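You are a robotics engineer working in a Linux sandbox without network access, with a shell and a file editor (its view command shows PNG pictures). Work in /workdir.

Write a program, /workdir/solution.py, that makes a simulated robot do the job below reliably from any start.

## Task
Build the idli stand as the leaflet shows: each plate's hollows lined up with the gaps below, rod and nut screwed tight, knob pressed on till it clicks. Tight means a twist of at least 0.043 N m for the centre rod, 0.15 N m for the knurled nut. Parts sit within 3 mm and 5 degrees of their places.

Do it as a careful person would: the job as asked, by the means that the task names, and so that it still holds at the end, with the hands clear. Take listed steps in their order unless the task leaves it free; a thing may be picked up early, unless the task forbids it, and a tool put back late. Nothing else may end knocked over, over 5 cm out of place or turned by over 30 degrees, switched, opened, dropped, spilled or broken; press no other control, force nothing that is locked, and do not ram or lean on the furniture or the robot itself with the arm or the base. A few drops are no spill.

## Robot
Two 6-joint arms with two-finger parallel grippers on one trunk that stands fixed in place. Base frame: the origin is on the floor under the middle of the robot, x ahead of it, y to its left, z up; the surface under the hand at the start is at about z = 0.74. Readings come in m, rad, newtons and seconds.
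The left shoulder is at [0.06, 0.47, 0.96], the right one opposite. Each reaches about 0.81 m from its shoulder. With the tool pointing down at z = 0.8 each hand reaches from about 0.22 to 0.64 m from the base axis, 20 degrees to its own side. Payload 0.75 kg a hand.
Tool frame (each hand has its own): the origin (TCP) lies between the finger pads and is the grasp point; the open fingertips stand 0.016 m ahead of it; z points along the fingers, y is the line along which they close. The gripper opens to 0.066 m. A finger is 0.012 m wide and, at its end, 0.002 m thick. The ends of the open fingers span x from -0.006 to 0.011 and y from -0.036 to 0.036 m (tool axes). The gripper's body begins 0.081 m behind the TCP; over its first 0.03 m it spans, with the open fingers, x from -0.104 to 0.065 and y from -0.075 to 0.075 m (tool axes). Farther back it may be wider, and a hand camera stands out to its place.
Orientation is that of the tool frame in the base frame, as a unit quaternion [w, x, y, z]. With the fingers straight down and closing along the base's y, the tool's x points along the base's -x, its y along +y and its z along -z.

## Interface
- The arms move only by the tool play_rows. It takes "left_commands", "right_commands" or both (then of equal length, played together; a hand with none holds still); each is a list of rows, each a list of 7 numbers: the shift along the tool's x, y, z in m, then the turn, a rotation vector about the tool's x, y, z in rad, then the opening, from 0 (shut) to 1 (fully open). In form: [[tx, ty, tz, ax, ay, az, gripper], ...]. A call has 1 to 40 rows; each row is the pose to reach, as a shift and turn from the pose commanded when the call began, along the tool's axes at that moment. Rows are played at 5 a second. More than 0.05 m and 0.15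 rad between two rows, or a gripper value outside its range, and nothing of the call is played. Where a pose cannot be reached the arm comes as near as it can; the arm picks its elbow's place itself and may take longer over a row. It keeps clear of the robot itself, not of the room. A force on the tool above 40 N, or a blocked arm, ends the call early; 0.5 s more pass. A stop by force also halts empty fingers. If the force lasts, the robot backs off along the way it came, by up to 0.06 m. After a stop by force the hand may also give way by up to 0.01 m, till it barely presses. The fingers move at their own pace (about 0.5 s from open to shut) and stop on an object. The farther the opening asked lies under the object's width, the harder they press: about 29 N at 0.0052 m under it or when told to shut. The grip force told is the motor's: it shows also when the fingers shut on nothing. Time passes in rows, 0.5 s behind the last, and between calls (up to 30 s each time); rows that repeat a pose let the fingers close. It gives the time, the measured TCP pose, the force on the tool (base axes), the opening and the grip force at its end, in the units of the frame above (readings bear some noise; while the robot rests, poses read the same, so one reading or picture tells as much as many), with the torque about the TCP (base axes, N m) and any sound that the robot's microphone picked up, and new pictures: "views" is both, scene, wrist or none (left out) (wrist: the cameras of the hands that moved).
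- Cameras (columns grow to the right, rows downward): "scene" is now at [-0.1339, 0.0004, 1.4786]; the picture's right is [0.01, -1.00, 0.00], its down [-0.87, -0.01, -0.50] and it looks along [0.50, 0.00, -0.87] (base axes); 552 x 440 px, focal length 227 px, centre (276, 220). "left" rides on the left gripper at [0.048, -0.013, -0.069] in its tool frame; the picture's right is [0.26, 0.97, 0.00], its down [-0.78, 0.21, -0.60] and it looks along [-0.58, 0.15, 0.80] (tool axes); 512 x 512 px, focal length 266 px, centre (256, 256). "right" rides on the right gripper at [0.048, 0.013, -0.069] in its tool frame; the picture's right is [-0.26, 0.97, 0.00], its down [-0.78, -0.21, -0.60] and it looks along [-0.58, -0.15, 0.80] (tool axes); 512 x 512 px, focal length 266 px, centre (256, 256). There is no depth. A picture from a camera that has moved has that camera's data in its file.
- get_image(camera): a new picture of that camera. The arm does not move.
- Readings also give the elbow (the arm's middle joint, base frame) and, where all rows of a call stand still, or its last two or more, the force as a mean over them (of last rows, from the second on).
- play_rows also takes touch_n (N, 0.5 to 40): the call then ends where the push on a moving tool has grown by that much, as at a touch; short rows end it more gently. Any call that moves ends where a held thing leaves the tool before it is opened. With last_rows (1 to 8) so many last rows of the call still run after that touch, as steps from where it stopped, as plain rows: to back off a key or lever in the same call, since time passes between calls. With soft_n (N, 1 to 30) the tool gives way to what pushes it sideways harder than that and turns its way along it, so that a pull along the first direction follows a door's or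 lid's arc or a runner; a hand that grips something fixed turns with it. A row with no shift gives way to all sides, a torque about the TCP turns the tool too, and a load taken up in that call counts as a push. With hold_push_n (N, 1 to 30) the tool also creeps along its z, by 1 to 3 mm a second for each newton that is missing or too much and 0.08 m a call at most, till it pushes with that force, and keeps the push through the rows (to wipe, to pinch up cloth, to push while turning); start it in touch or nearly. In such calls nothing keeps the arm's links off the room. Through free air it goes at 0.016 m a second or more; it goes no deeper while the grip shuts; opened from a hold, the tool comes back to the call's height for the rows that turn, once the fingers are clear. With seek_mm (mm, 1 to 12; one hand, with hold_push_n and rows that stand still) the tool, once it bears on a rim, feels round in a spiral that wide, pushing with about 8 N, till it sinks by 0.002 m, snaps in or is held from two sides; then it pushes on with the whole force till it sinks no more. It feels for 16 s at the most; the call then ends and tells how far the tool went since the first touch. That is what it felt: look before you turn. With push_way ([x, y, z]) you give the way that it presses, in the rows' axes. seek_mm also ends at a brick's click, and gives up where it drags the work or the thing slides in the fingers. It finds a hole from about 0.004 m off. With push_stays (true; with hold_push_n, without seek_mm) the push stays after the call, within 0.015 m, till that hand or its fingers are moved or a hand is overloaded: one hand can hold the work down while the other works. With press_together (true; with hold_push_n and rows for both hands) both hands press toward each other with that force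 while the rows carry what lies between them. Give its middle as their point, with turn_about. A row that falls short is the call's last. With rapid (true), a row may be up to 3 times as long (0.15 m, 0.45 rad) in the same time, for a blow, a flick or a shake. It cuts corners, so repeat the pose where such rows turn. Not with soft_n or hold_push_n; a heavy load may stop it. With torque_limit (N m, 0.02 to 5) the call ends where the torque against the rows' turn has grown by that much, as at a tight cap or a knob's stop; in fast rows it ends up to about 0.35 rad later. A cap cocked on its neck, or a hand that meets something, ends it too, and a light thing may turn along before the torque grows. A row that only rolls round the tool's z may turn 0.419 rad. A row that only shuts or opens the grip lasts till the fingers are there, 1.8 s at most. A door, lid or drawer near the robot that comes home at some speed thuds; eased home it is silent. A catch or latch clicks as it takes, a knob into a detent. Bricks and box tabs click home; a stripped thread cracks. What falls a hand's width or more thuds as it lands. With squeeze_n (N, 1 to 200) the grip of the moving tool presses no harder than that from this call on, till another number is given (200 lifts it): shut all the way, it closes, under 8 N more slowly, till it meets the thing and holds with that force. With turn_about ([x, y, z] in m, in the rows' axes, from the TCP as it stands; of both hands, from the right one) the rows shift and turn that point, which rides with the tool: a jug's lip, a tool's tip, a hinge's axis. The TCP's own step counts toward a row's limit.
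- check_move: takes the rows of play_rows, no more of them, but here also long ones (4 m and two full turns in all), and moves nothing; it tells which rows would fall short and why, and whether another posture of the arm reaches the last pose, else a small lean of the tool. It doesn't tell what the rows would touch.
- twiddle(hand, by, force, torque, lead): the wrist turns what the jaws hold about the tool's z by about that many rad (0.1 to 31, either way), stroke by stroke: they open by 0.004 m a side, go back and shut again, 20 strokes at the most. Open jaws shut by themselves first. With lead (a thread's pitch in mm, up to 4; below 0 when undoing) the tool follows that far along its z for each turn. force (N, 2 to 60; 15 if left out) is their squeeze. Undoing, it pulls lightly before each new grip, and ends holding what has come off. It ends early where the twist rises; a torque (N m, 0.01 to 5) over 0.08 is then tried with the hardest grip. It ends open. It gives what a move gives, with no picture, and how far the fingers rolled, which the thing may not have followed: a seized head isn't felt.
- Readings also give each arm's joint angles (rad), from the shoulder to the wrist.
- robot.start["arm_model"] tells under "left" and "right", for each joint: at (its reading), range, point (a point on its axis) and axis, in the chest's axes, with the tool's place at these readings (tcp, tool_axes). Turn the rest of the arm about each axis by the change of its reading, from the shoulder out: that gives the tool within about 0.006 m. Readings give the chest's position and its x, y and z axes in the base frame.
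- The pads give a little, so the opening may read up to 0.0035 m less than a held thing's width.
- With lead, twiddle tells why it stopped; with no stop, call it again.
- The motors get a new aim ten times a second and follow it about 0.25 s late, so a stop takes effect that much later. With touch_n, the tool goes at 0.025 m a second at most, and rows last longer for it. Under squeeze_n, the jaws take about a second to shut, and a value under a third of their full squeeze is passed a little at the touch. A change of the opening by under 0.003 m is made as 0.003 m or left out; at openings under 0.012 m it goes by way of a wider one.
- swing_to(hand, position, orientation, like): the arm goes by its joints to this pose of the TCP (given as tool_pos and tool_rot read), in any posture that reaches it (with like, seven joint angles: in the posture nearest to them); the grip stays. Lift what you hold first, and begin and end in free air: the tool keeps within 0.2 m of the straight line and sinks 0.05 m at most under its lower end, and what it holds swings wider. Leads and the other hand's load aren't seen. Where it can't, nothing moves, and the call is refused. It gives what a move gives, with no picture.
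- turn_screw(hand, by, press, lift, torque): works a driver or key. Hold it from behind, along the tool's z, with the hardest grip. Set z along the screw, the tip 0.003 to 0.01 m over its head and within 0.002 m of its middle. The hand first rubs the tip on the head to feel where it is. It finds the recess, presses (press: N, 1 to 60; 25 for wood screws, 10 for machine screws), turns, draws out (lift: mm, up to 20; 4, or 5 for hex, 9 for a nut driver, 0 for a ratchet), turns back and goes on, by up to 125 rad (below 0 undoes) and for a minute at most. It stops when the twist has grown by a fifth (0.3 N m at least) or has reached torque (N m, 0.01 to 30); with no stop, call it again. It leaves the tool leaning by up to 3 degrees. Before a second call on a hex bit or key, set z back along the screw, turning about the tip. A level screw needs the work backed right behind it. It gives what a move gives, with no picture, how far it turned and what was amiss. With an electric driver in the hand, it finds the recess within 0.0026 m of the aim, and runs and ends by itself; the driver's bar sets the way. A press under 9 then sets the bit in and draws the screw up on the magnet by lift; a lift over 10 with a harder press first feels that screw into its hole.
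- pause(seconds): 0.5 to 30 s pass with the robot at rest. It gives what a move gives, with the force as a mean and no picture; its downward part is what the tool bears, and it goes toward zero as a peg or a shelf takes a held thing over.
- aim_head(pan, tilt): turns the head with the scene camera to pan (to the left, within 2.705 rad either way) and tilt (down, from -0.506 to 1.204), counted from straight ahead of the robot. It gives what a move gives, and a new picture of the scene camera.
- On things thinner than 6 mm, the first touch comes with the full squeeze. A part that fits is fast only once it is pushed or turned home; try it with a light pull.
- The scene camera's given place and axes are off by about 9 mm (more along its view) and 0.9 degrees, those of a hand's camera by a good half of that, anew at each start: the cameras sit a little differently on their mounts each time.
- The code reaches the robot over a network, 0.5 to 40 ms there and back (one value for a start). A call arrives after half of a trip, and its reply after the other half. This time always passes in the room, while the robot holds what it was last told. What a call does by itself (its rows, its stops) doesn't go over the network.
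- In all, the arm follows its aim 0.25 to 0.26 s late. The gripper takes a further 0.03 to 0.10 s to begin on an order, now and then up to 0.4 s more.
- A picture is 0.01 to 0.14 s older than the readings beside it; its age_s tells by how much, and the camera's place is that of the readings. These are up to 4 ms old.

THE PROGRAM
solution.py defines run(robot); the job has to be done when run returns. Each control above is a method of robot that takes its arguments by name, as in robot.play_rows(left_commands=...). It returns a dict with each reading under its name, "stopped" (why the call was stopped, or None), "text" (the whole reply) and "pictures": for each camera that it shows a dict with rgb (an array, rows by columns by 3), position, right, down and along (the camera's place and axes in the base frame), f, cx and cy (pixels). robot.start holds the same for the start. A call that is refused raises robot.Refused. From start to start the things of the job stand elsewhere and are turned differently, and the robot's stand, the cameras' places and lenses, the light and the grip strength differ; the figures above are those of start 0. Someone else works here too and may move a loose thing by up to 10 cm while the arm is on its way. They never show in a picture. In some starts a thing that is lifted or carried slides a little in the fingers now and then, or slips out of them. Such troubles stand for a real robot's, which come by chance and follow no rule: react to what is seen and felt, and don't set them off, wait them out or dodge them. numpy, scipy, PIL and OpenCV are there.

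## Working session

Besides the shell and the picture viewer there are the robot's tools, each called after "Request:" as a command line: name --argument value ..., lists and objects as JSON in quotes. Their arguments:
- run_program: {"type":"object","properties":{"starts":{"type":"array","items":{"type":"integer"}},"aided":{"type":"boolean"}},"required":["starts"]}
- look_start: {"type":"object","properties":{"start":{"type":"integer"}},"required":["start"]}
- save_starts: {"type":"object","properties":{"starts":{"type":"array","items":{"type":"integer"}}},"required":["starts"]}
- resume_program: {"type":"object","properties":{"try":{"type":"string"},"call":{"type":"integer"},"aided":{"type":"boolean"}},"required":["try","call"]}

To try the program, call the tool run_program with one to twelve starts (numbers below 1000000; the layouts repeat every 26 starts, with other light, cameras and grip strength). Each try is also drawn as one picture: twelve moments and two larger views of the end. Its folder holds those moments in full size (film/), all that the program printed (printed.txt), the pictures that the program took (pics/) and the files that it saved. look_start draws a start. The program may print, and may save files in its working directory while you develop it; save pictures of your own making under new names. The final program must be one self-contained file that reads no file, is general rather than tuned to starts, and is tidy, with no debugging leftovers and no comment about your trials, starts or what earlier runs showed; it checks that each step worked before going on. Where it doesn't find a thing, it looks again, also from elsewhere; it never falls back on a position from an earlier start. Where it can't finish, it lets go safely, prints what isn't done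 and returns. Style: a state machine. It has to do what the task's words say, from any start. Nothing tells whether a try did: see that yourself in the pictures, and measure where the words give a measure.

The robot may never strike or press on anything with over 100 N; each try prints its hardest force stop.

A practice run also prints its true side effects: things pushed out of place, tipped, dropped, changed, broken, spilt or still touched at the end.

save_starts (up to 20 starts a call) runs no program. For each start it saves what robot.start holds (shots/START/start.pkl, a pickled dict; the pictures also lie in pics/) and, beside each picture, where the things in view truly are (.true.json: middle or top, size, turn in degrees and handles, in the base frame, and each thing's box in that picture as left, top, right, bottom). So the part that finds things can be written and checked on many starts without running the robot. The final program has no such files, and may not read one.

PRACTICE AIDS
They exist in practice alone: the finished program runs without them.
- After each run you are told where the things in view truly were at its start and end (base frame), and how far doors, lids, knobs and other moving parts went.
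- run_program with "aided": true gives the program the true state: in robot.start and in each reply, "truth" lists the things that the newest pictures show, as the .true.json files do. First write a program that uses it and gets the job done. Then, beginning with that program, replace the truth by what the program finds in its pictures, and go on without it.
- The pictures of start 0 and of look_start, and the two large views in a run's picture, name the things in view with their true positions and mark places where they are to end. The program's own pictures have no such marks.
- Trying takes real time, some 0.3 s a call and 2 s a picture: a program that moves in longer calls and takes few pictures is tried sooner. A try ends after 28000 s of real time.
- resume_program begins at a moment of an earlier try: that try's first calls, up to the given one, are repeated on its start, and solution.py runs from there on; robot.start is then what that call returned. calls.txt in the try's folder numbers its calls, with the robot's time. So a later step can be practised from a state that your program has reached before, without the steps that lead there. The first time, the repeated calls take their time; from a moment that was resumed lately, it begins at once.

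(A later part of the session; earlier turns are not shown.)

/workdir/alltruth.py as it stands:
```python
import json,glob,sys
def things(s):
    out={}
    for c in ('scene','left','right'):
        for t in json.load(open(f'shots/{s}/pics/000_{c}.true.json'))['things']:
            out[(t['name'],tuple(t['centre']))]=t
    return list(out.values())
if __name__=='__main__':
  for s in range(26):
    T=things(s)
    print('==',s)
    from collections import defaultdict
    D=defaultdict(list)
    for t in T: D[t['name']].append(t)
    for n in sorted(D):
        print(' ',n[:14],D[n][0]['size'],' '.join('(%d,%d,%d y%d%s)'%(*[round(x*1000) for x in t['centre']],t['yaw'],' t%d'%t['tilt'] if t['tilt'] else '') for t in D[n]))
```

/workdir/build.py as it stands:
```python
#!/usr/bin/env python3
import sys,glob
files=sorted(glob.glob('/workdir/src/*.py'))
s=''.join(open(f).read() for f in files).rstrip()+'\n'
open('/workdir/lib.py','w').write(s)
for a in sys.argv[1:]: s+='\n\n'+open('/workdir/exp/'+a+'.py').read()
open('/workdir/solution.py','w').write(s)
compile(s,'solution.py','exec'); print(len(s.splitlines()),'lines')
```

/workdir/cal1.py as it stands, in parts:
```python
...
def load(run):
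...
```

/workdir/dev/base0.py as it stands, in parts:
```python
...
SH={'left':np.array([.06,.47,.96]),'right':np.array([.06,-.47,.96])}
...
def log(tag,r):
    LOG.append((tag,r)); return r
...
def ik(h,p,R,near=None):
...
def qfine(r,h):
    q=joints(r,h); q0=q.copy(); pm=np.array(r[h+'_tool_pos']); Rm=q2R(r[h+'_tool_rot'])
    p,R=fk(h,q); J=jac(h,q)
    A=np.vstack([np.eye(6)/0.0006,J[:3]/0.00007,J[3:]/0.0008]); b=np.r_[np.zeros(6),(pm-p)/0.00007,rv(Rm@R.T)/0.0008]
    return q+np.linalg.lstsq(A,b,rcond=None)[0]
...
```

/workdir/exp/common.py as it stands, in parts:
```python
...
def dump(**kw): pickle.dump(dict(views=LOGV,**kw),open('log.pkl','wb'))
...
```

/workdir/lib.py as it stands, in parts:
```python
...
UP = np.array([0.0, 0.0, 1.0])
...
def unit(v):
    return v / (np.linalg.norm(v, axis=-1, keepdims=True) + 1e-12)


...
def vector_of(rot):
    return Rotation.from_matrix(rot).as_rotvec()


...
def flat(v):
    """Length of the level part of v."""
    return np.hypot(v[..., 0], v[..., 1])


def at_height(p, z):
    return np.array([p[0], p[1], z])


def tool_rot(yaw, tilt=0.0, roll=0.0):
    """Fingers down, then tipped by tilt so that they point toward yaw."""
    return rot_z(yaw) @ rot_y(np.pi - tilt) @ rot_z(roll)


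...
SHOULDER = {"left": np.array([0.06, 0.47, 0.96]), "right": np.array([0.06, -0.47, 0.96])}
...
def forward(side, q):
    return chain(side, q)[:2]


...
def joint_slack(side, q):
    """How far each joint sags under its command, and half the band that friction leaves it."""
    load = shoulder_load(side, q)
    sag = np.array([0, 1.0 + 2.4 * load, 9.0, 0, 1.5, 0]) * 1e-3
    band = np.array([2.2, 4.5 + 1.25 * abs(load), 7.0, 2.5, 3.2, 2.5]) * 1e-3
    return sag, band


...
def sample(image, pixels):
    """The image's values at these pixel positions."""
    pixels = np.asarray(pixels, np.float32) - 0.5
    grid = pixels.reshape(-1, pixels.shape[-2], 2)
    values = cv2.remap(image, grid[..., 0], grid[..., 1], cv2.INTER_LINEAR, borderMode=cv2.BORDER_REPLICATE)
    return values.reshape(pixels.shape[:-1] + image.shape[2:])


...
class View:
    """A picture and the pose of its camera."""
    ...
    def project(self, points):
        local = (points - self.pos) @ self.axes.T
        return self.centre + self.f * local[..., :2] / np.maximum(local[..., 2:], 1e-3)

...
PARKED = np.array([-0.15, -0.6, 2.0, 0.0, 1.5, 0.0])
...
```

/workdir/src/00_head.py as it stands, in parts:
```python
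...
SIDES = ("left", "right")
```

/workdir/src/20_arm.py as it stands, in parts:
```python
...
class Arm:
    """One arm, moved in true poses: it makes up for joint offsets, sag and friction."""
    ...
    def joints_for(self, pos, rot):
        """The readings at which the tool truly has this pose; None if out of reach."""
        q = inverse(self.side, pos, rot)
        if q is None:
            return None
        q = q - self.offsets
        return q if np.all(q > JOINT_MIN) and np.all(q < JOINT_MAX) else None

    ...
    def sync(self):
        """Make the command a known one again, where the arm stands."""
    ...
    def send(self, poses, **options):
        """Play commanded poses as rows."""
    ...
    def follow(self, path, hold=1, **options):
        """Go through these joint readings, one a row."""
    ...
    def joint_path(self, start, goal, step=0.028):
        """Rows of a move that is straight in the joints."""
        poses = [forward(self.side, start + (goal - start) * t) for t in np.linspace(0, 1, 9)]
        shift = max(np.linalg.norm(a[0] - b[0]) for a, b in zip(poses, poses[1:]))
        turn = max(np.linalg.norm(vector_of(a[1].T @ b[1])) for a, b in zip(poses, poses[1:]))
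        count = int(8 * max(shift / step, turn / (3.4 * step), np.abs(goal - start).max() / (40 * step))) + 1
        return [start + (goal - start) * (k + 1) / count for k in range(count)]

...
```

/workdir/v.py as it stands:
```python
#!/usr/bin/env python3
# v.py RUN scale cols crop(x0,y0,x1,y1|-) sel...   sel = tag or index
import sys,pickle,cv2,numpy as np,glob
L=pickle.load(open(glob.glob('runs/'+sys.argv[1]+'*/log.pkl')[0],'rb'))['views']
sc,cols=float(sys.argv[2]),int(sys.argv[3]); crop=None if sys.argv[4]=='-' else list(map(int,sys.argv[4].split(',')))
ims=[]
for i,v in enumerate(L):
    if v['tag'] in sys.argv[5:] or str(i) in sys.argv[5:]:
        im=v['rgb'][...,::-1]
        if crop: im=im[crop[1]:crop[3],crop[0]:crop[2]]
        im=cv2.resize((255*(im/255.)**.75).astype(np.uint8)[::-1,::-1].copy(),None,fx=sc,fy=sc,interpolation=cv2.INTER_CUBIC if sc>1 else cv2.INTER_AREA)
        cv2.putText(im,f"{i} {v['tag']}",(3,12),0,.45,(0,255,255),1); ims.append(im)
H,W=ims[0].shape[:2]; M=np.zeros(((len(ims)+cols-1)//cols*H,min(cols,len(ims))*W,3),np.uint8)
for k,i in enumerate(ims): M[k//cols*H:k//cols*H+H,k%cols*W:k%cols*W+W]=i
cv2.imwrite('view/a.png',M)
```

View /workdir/view/a.png

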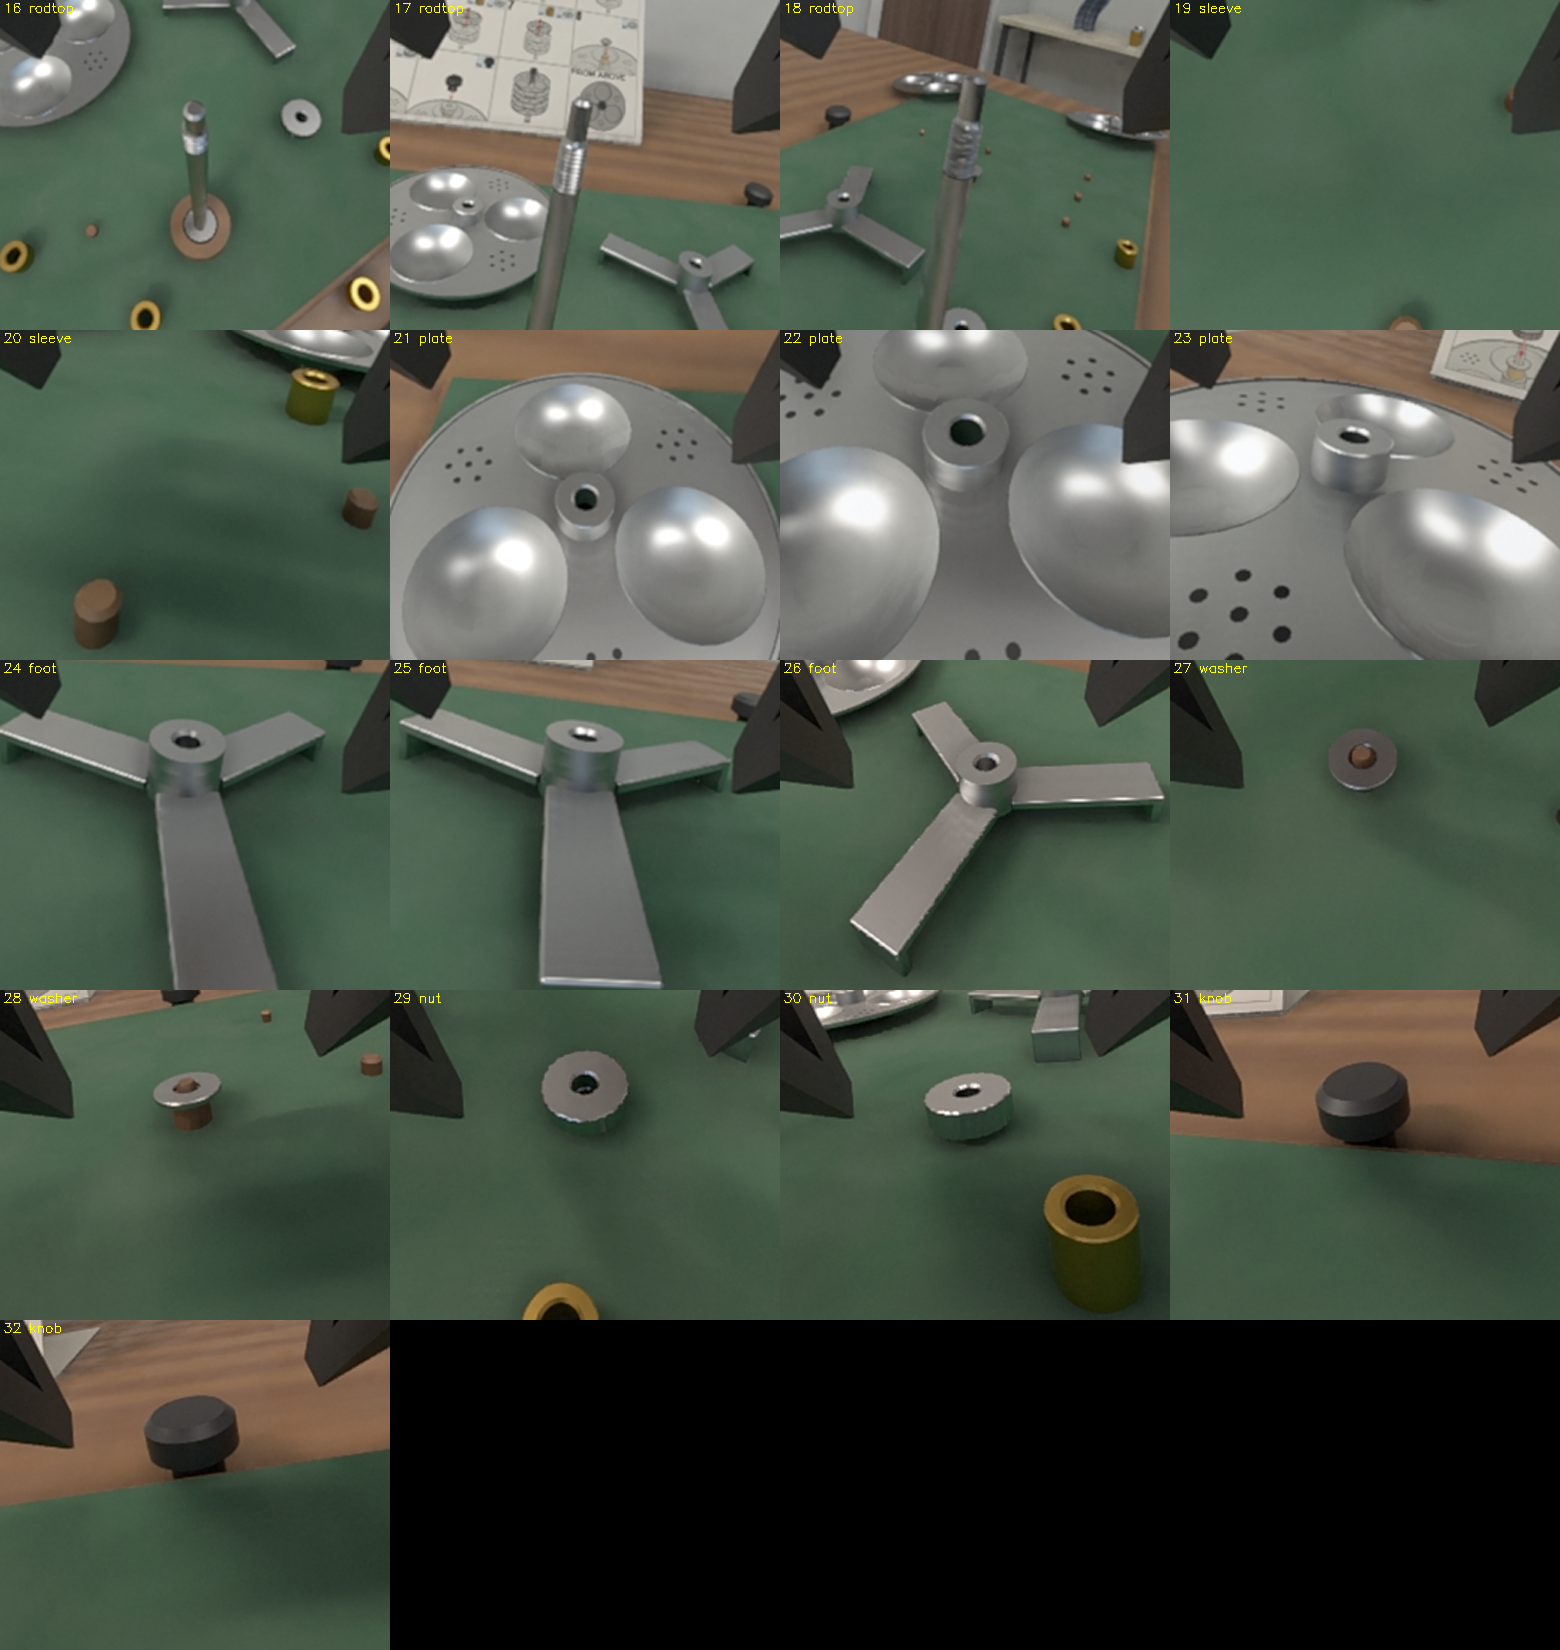

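```bash
cd /workdir && cat > dv.py <<'E'
exec(open('/workdir/lib.py').read())
import pickle,glob,sys
np.set_printoptions(precision=2,suppress=True,linewidth=170)
def loadv(run):
    D=pickle.load(open(glob.glob('/workdir/runs/'+run+'*/log.pkl')[0],'rb')); out=[]
    for e in D['views']:
        v=View(dict(rgb=e['rgb'],f=e['f'],cx=256,cy=256),e['pos'],e['axes']); v.tag=e['tag']; v.side=e['side']; v.q=e['q']; v.tool=e['tool']; v.gap=e['gap']; v.e=e; out.append(v)
    return out,D
def rect(v,c,ex,ey,hw,hh,px,grid=5,label=''):
    a=np.arange(-hw,hw,1/px)+.5/px; b=np.arange(-hh,hh,1/px)+.5/px
    X=np.array(c)+(a[None,:,None]*ex-b[:,None,None]*ey)*1e-3
    im=sample(v.rgb,v.project(X)); im=(255*(im/255.)**.7).astype(np.uint8)[...,::-1].copy()
    for i in range(-(hw//grid)*grid,hw,grid):
        for j in range(-(hh//grid)*grid,hh,grid):
            cv2.circle(im,(int((i+hw)*px),int((j+hh)*px)),1 if (i or j) else 2,(0,0,255) if (i and j) else (0,255,255),-1)
    cv2.putText(im,label,(3,12),0,.45,(0,255,255),1)
    return im
def top(v,c,hw,px,grid=5,label=''): return rect(v,c,np.array([0,-1.,0]),np.array([1.,0,0]),hw,hw,px,grid,label)
def side(v,c,hw,hh,px,grid=5,label=''):
    d=unit(at_height(np.array(c)-v.pos,0)); return rect(v,c,np.cross(d,UP),UP,hw,hh,px,grid,label)
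def mont(ims,cols,name='a'):
    H=max(i.shape[0] for i in ims);W=max(i.shape[1] for i in ims); M=np.zeros(((len(ims)+cols-1)//cols*H,min(cols,len(ims))*W,3),np.uint8)
    for k,i in enumerate(ims): M[k//cols*H:k//cols*H+i.shape[0],k%cols*W:k%cols*W+i.shape[1]]=i
    cv2.imwrite('/workdir/view/'+name+'.png',M)
E
cat > t.py <<'E'
from dv import *
V,_=loadv('011')
mont([side(V[17],[.395,.125,.925],20,20,9,label='rod17 z925'),side(V[18],[.395,.125,.925],20,20,9),top(V[22],[.581,.35,.776],20,9,label='plate 776'),top(V[23],[.581,.35,.776],20,9),
top(V[26],[.522,0,.78],20,9,label='foot 780'),top(V[24],[.522,0,.78],20,9),top(V[27],[.495,-.135,.764],20,9,label='washer'),top(V[29],[.418,.025,.764],20,9,label='nut'),
top(V[30],[.367,-.012,.767],20,9,label='sleeve'),side(V[32],[.675,-.134,.755],20,20,9,label='knob 755'),side(V[25],[.522,0,.77],20,20,9,label='foot 770'),side(V[23],[.581,.35,.77],20,20,9,label='plate 770')],4)
E
python3 t.py
```

```text
(no output)
```

View /workdir/view/a.png

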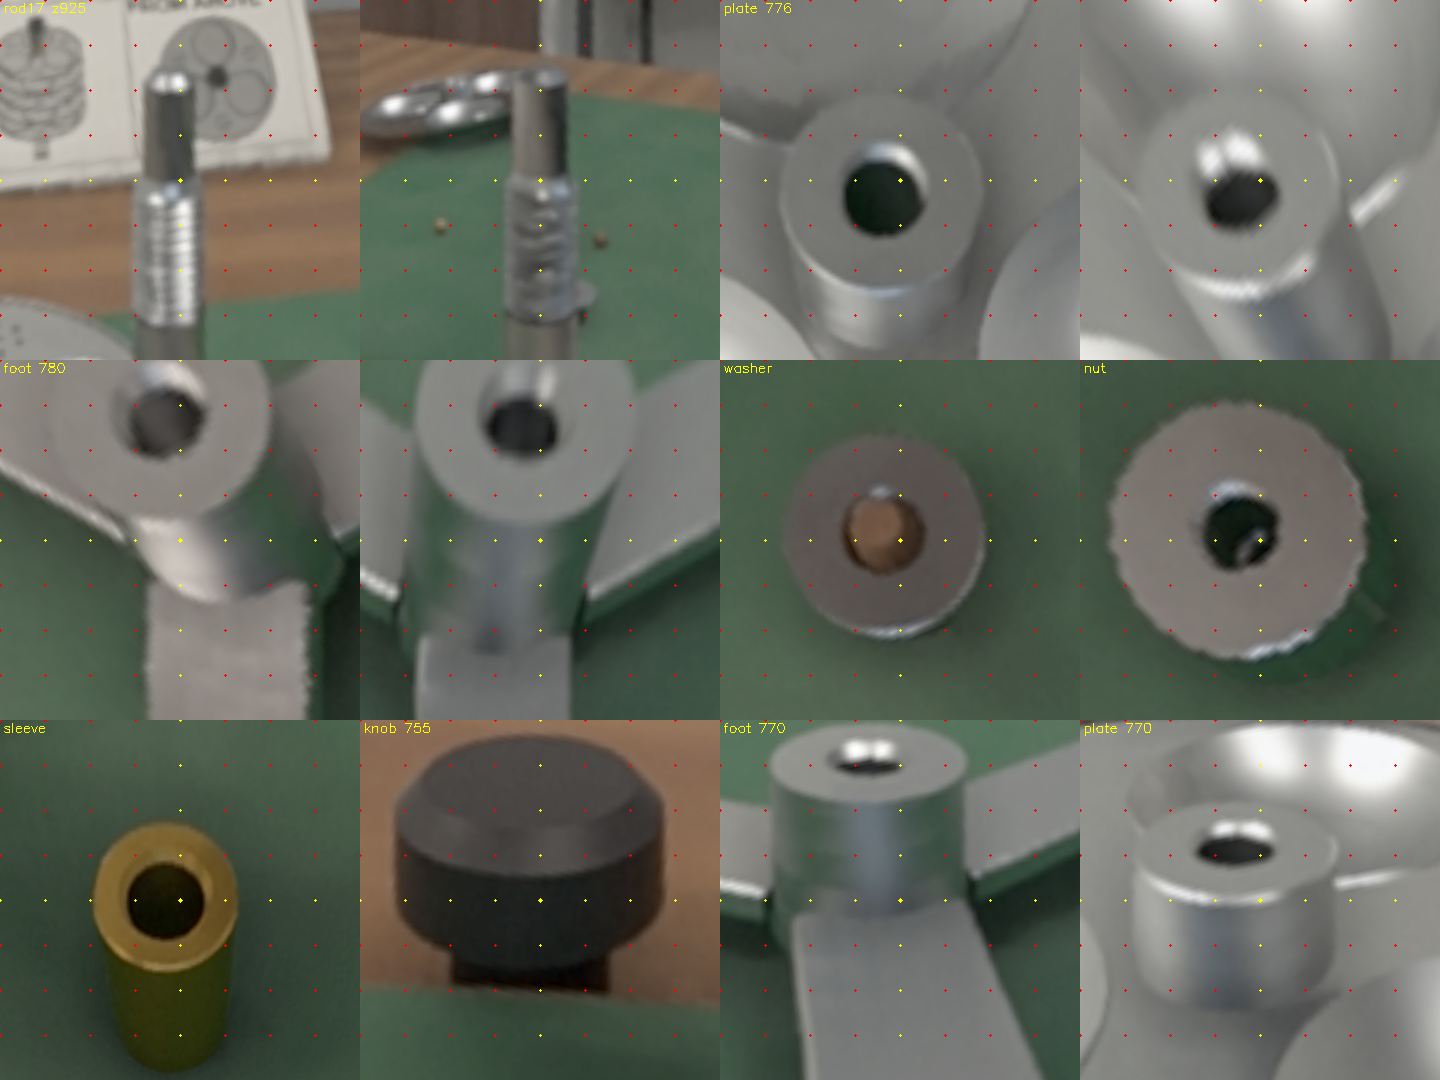

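```bash
cd /workdir
cat > t.py <<'E'
exec(open('dev/base0.py').read())
import lib
np.set_printoptions(precision=1,suppress=True,linewidth=170)
for s in (0,5):
    L=pickle.load(open(f'runs/009_start{s}/log.pkl','rb'))
    for h in SH:
        E=[e for e in L if e['tag']=='step' and e['h']==h]; B=[];S=[];D=[]
        for k in range(0,len(E),6):
            q=np.array([qfine(e['r'],h) for e in E[k:k+6]]); c=np.array([ik(h,e['p'],e['R'],x) for e,x in zip(E[k:k+6],q)])
            sg=np.sign(c[1]-c[0]); e=(c-q)*1000; sag,band=lib.joint_slack(h,q[0])
            B.append((e[2]-e[5])*sg/2-band*1000); S.append((e[2]+e[5])/2+sag*1000); D.append(np.r_[(e[1]-e[0])*sg,(e[2]-e[1])*sg])
        print(s,h,'band',np.mean(B,0),np.std(B,0),'sag',np.mean(S,0),np.std(S,0)); print('    ',np.mean(D,0),np.std(D,0))
E
python3 t.py; grep -m3 -A0 play_rows runs/011_start0/calls.txt | cut -c1-300; cat runs/011_start0/pics/$(ls runs/011_start0/pics | grep json | tail -1)
```

```text
0 left band [ 1.  -0.  -1.3  1.2  1.3 -0.3] [1.4 2.1 3.9 1.8 2.1 1.7] sag [-0.1 -0.7  0.3  1.9  1.1  0.1] [1.3 3.3 4.1 1.9 2.5 2. ]
     [ 2.2  0.3 -1.3 -0.2 -0.3 -2.   0.1 -1.   0.1  0.9  0.4  0.9] [2.8 2.6 3.6 3.4 2.3 3.6 1.8 3.9 2.7 3.  3.6 2.9]
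0 right band [  -0.3   -0.5   -0.7 -112.1   77.6 -112. ] [  1.4   2.7   3.6 403.5 280.1 402.4] sag [  -0.    -1.2    0.2  112.6  -76.7 -111.5] [  1.    2.6   3.  403.2 280.2 403.7]
     [ 2.7 -1.4  1.  -1.2 -0.4 -1.  -0.4  0.1 -1.2  0.6  1.5 -0.9] [2.7 3.1 3.5 3.9 6.  5.3 1.8 2.3 2.6 4.1 4.6 3.4]
5 left band [-0.2  0.8 -1.   0.  -1.5 -0.8] [1.1 1.8 2.8 1.5 2.2 1.4] sag [-0.3 -1.6  0.2  1.2  1.3 -0.1] [1.1 2.3 3.7 2.  2.8 1.6]
     [ 1.7  1.5 -2.4  0.5 -0.1  0.8  0.4 -0.9  0.5  0.2  0.2 -1.7] [2.8 3.  5.7 3.4 4.5 4.4 2.  2.6 2.8 3.3 4.  2.4]
5 right band [   0.2    0.6   -1.1 -111.7   76.2 -112.6] [  1.4   1.8   2.4 403.4 279.4 402.3] sag [  -0.3   -0.5   -0.8  113.   -75.6 -111.9] [  1.1   2.4   2.9 403.  279.  403.6]
     [ 2.5  0.5 -1.  -0.1 -2.2 -1.   0.2 -0.7 -0.6 -0.3  1.1 -1.8] [2.3 2.5 4.4 2.6 5.4 2.9 2.5 2.7 3.4 4.  4.4 3.6]
3 6.1 s play_rows
4 10.4 s play_rows
--
6 14.1 s play_rows
{"position": [0.5651, -0.1362, 0.8131], "right": [-0.0219, 0.9895, 0.143], "down": [0.2254, -0.1344, 0.965], "along": [0.974, 0.0533, -0.2201], "f": 265.9, "cx": 256.0, "cy": 256.0, "age_s": 0.039}
```

```bash
cd /workdir && cat > exp/step.py <<'E'
def run(robot):
    A={h:Arm(robot,h) for h in SIDES}
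    for a in A.values(): a.sync()
    for a in A.values(): a.follow(a.joint_path(a.aim,PARKED))
    a=A['right']; L=[]
    for p,R in ((np.array([.45,-.2,.95]),tool_rot(1.1,.8)),(np.array([.5,-.2,.85]),tool_rot(.6,0.1))):
        q=a.joints_for(p,R); a.follow(a.joint_path(a.aim,q))
        for d in list(np.arange(0,30,1.))+list(np.arange(30,-16,-1.))+list(np.arange(-16,30,4.))+[30]*5:
            c=q+d*1e-3; r=a.send([forward('right',c)]*2); L.append(dict(c=c,q=a.q,r=r))
    pickle.dump(L,open('log.pkl','wb'))
E
./build.py common step
```

```text
537 lines
```

Request:
run_program --starts '[0]'

```text
start 0: the program ran to its end; ended at 197 s after 192 calls; force stops 0; side effects: none; picture: runs/012_start0/film.png
truly, at the start (base frame, m): three-legged stand foot middle [0.522, 0.0, 0.766], turned -90.0 degrees; idli plate middle [0.581, 0.35, 0.764], turned -80.0 degrees; spacer sleeve middle [0.439, 0.229, 0.759], turned 120.0 degrees; idli plate middle [0.387, 0.417, 0.762], turned -154.0 degrees; spacer sleeve middle [0.371, 0.175, 0.759], turned -36.0 degrees; idli plate middle [0.582, 0.167, 0.764], turned -172.0 degrees; spacer sleeve middle [0.343, -0.117, 0.759], turned -90.0 degrees; idli plate middle [0.667, -0.344, 0.762], turned -83.0 degrees; spacer sleeve middle [0.315, 0.06, 0.747], turned 15.0 degrees; idli plate middle [0.39, -0.419, 0.762], turned -24.0 degrees; spacer sleeve middle [0.367, -0.012, 0.759], turned -143.0 degrees; wide washer middle [0.495, -0.135, 0.763], turned -90.0 degrees; centre rod middle [0.395, 0.125, 0.845], turned -90.0 degrees; knurled nut middle [0.418, 0.025, 0.758], turned -167.0 degrees; black lifting knob middle [0.675, -0.134, 0.753], turned -150.0 degrees; green work board middle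 [0.495, 0.0, 0.755], turned -90.0 degrees
truly, at the end (base frame, m): three-legged stand foot middle [0.522, 0.0, 0.766], turned -90.0 degrees; idli plate middle [0.581, 0.35, 0.764], turned -80.0 degrees; spacer sleeve middle [0.439, 0.229, 0.759], turned 120.0 degrees; idli plate middle [0.387, 0.417, 0.762], turned -154.0 degrees; spacer sleeve middle [0.371, 0.175, 0.759], turned -36.0 degrees; idli plate middle [0.582, 0.167, 0.764], turned -172.0 degrees; spacer sleeve middle [0.343, -0.117, 0.759], turned -90.0 degrees; idli plate middle [0.667, -0.344, 0.762], turned -83.0 degrees; spacer sleeve middle [0.315, 0.06, 0.747], turned 15.0 degrees; idli plate middle [0.39, -0.419, 0.762], turned -24.0 degrees; spacer sleeve middle [0.367, -0.012, 0.759], turned -143.0 degrees; wide washer middle [0.495, -0.135, 0.763], turned -90.0 degrees; centre rod middle [0.395, 0.125, 0.845], turned -90.0 degrees; knurled nut middle [0.418, 0.025, 0.758], turned -167.0 degrees; black lifting knob middle [0.675, -0.134, 0.753], turned -150.0 degrees; green work board middle [0.495, 0.0, 0.755], turned -90.0 degrees
```

```bash
cd /workdir && cat >> dv.py <<'E'
def plot(series,W=380,H=300,label='',lim=None):
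    im=np.full((H,W,3),255,np.uint8); P=np.concatenate([np.c_[x,y] for x,y in series]); lo,hi=(P.min(0),P.max(0)) if lim is None else map(np.array,lim); sp=hi-lo+1e-9
    for (x,y),col in zip(series,[(255,0,0),(0,0,255),(0,150,0),(0,0,0),(200,0,200),(0,150,200)]*9):
        u=(np.c_[x,y]-lo)/sp*[W-30,-(H-40)]+[20,H-15]; u=u.astype(np.int32); cv2.polylines(im,[u],False,col,1)
        for p in u: cv2.circle(im,tuple(map(int,p)),1,col,-1)
    cv2.putText(im,f'{label} x[{lo[0]:.3g},{hi[0]:.3g}] y[{lo[1]:.3g},{hi[1]:.3g}]',(3,12),0,.42,(0,0,0),1); return im
E
cat > t.py <<'E'
from dv import *
L=pickle.load(open('runs/012_start0/log.pkl','rb')); n=len(L)//2; ims=[]
for P in (L[:n],L[n:]):
    c=np.array([e['c'] for e in P]); q=np.array([e['q'] for e in P]); j=np.array([np.delete(e['r']['right_joint angles'],2) for e in P]); c0=c[0]
    for k in range(6): ims.append(plot([((c-c0)[:,k]*1e3,(q-c0)[:,k]*1e3),((c-c0)[:,k]*1e3,(j-c0)[:,k]*1e3)],label=f'j{k+1}'))
mont(ims,4)
print(L[5]['r']['text'])
E
python3 t.py
```

```text
clock: 21.7
left_tool_pos: [0.2814, 0.5046, 1.0974]
left_tool_rot: [0.121, -0.073, 0.99, 0.009]
left_wrist_force: [2.4, 0.5, 1.3]
left_ft_torque: [-0.01, 0.12, -0.02]
left_finger_gap: 0.066
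left_finger_force: 0.2
left_joint angles: [-0.157, -0.597, 0.0, 2.002, 0.002, 1.496, -0.01]
left_elbow: [-0.0579, 0.451, 1.2419]
right_tool_pos: [0.4459, -0.1991, 0.9429]
right_tool_rot: [0.322, -0.48, 0.79, 0.207]
right_wrist_force: [-2.2, -1.2, 2.8]
right_ft_torque: [0.06, 0.02, -0.05]
right_finger_gap: 0.066
right_finger_force: 0.1
right_joint angles: [0.417, 0.148, 0.0, 2.0, 0.991, 0.576, -1.421]
right_elbow: [0.1542, -0.428, 1.248]
right joints allow a turn about the tool's z of: [4.363, -1.571]
chest position: [-0.0001, 0.0, 0.9601]
chest axes: [[1.0, 0.0, 0.0], [0.0, 1.0, 0.0], [0.0, 0.0, 1.0]]
head pan, tilt: [0.007, 1.045]
```

View /workdir/view/a.png

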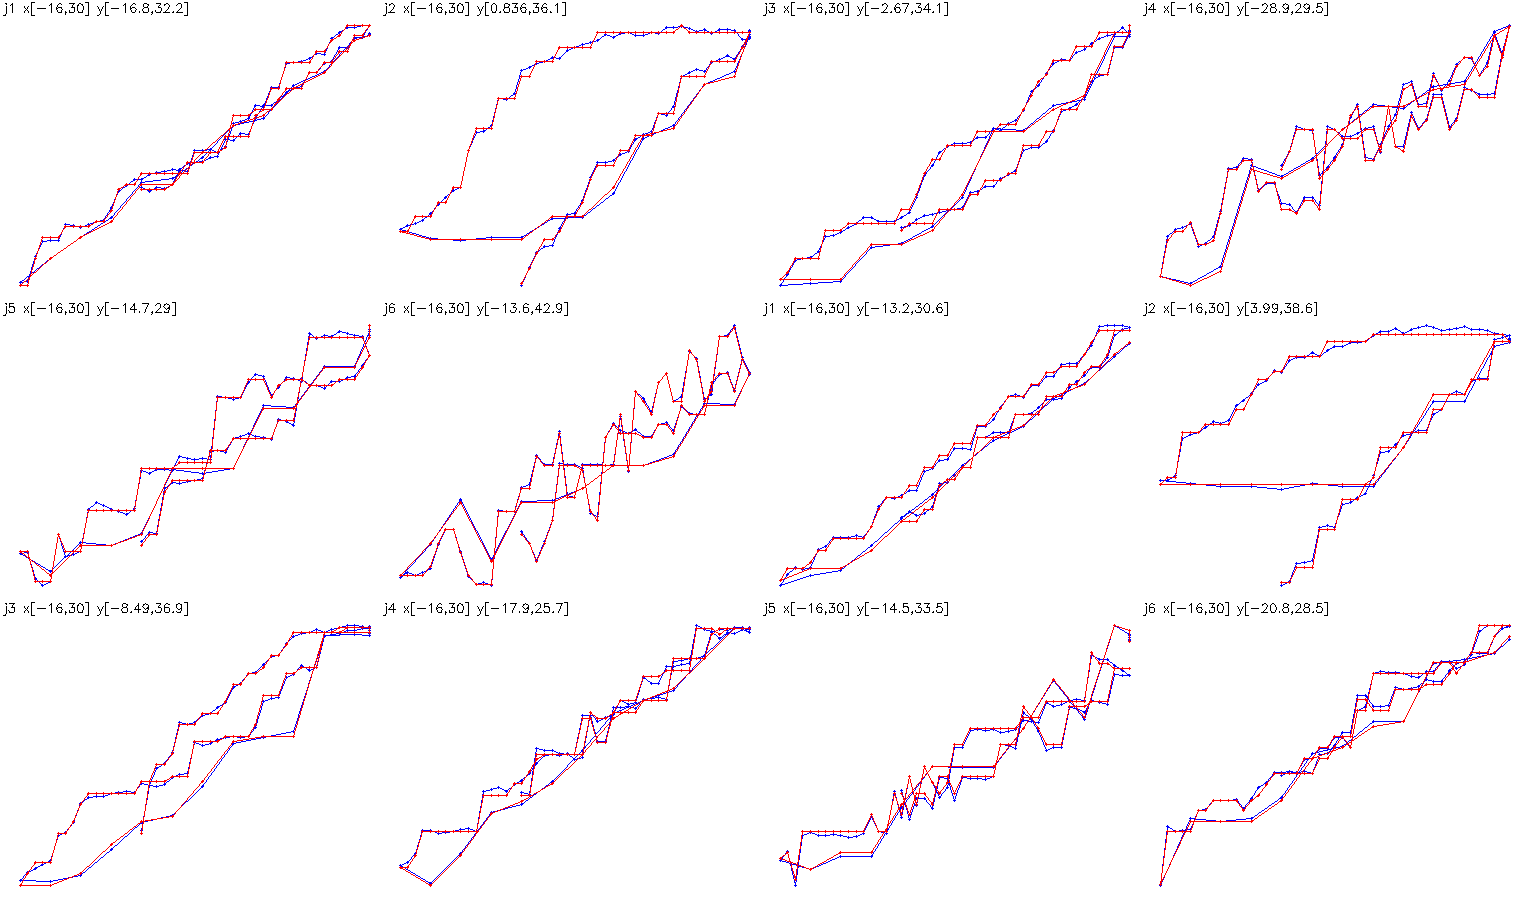

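```bash
cd /workdir && cat > t.py <<'E'
from dv import *
L=pickle.load(open('runs/012_start0/log.pkl','rb')); n=len(L)//2; ims=[]
for P in (L[:n],L[n:]):
    E=[]
    for e in P:
        p,R=forward('right',e['c']); p2,R2=forward('right',e['q']); E.append(np.r_[(p2-p),vector_of(R2@R.T)]*1e3)
    E=np.array(E)
    for k in range(6): ims.append(plot([(np.arange(n),E[:,k])],H=220,label=f'c{k+1}'))
mont(ims,3)
for e in L[n-7:n]: print((e['q']-e['c'])*1e3,e['r']['right_tool_pos'],e['r']['right_wrist_force'],e['r']['right_ft_torque'])
E
python3 t.py
```

```text
[-0.43  4.06 -0.46 -7.32 -1.94  1.77] [0.4327, -0.1914, 0.9297] [0.1, 0.8, 2.8] [-0.07, -0.19, -0.16]
[ 1.66  1.72  4.46 -0.07 -6.   -2.28] [0.4287, -0.1895, 0.9267] [1.8, -0.1, 3.2] [-0.08, -0.04, 0.06]
[ 0.28  4.5   2.4  -0.59 -2.04  2.1 ] [0.4273, -0.1889, 0.9247] [-0.2, -1.2, 2.8] [-0.15, -0.21, -0.14]
[ 0.64  4.43  3.05 -0.92 -2.83  2.41] [0.4271, -0.1889, 0.9245] [-0.5, -0.2, 2.5] [-0.13, -0.16, -0.12]
[ 0.29  4.83  3.18 -0.73 -1.81  2.6 ] [0.427, -0.189, 0.9243] [-0.3, 0.5, 2.7] [-0.12, -0.2, -0.13]
[ 0.42  5.14  3.01 -0.56 -1.01  2.54] [0.4269, -0.1888, 0.9242] [-1.0, -1.0, 2.5] [-0.11, -0.16, -0.1]
[ 0.53  5.36  3.24 -0.55 -1.11  2.47] [0.4268, -0.1888, 0.924] [-0.8, 0.3, 3.0] [-0.09, -0.16, -0.12]
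```

View /workdir/view/a.png

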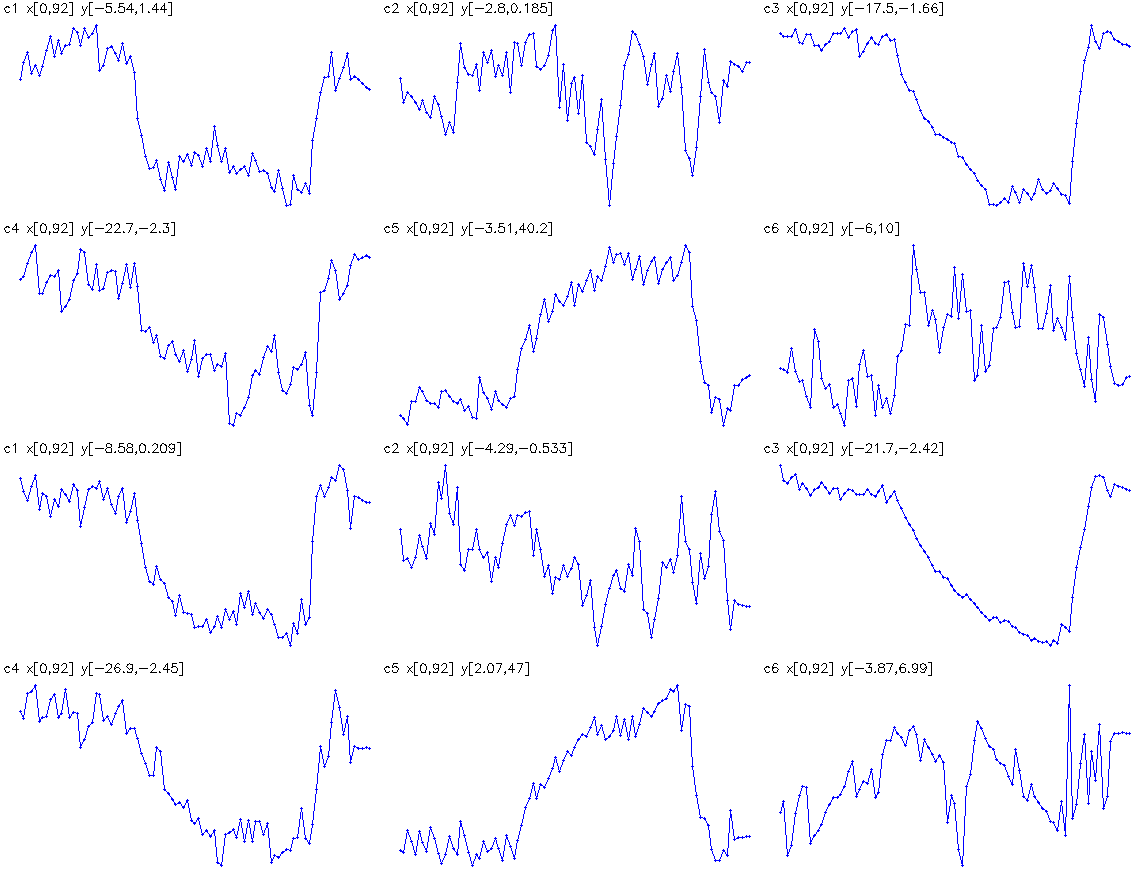

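```bash
cd /workdir
cat > t.py <<'E'
from dv import *
V,_=loadv('011'); S=[v for v in V if v.tag=='survey']
xs=np.arange(.80,.2,-.001*.8); ys=np.arange(.6,-.6,-.001*.8)
X=np.dstack([*np.meshgrid(xs,ys,indexing='ij'),np.full((len(xs),len(ys)),.757)])
best=np.zeros(X.shape[:2]); out=np.zeros(X.shape,np.uint8)
for s in SIDES:
    m=np.mean([v.rgb.sum(2) for v in S if v.side==s],0); fm=cv2.dilate((m<.5*np.median(m[:200])).astype(np.uint8),np.ones((9,9)))
    for v in S:
        if v.side!=s: continue
        u=v.project(X); ok=(u.min(-1)>2)&(u.max(-1)<510)&(sample(fm,u)==0); d=v.pos-X; w=ok*d[...,2]/np.linalg.norm(d,axis=-1)**2
        im=sample(v.rgb,u); out[w>best]=im[w>best]; best=np.maximum(best,w)
im=(255*(out/255.)**.7).astype(np.uint8)[...,::-1].copy()
for x in np.arange(.2,.81,.05):
    for y in np.arange(-.6,.61,.05): cv2.circle(im,(int((.6-y)/.0008),int((.8-x)/.0008)),2 if abs(y)<1e-6 or abs(x-.5)<1e-6 else 1,(0,0,255),-1)
cv2.imwrite('view/a.png',im)
E
python3 t.py
```

```text
(no output)
```

View /workdir/view/a.png

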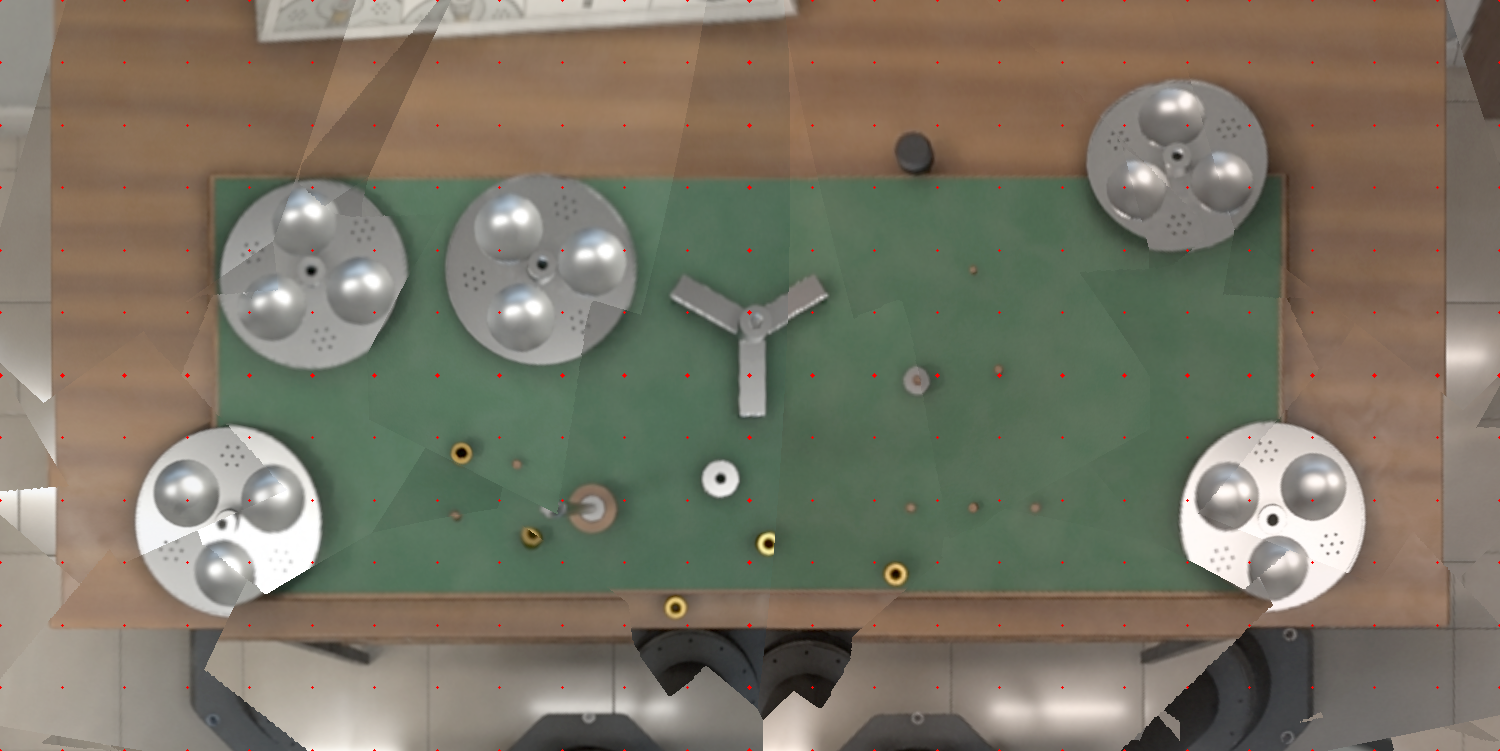

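```bash
cd /workdir && cat > site.py.txt <<'E'
from dv import *
from alltruth import things
PEG=np.array([(-.065,.185),(-.107,.235),(-.1,-.13),(-.1,-.18),(-.1,-.23),(.01,-.2),(.09,-.18)])
ims=[]
for s in range(26):
    T=things(s); g=lambda n:np.array([t['centre'][:2] for t in T if n in t['name']]).reshape(-1,2)
    b=g('board')[0]; im=np.full((180,390,3),255,np.uint8); P=lambda p:(int((.62-p[1])*315),int((.78-p[0])*315))
    cv2.rectangle(im,P(b+[.17,.43]),P(b-[.17,.43]),(200,240,200),-1)
    small=np.vstack([g('sleeve'),g('nut'),g('knob')]); fixed=np.array([b+[0,-.135],b+[-.1,.125]]); best={}
    for x in np.arange(.3,.6,.005):
        for y in np.arange(-.3,.3,.005):
            p=np.array([x,y]); d=sorted(flat(p-SHOULDER[h][:2]) for h in SIDES)
            if d[0]>.555 or abs(x-b[0])>.166-.05: continue
            if flat(p-fixed[0])<.095 or flat(p-fixed[1])<.06 or flat(PEG+b-p).min()<.025: continue
            pl=(flat(g('plate')-p)<.15).sum(); n=(flat(small-p)<.095).sum()
            col=(0,0,0) if d[1]<.73 else (150,150,150)
            if pl==0: cv2.circle(im,P(p),0,col if n==0 else ((255,0,0) if d[1]<.73 else (255,200,200)),-1)
    for p in g('plate'): cv2.circle(im,P(p),23,(100,100,100),1)
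    for p in g('sleeve'): cv2.circle(im,P(p),3,(0,160,220),-1)
    for p in g('nut'): cv2.circle(im,P(p),4,(255,0,255),-1)
    for p in g('knob'): cv2.circle(im,P(p),5,(0,0,0),-1)
    for p in g('foot'): cv2.circle(im,P(p),20,(0,0,255),1)
    for p in fixed: cv2.circle(im,P(p),4,(0,100,0),-1)
    for p in PEG+b: cv2.circle(im,P(p),1,(0,0,150),-1)
    cv2.putText(im,str(s),(3,12),0,.45,(0,0,0),1); ims.append(im)
mont(ims,4)
E
python3 site.py.txt
```

```text
(no output)
```

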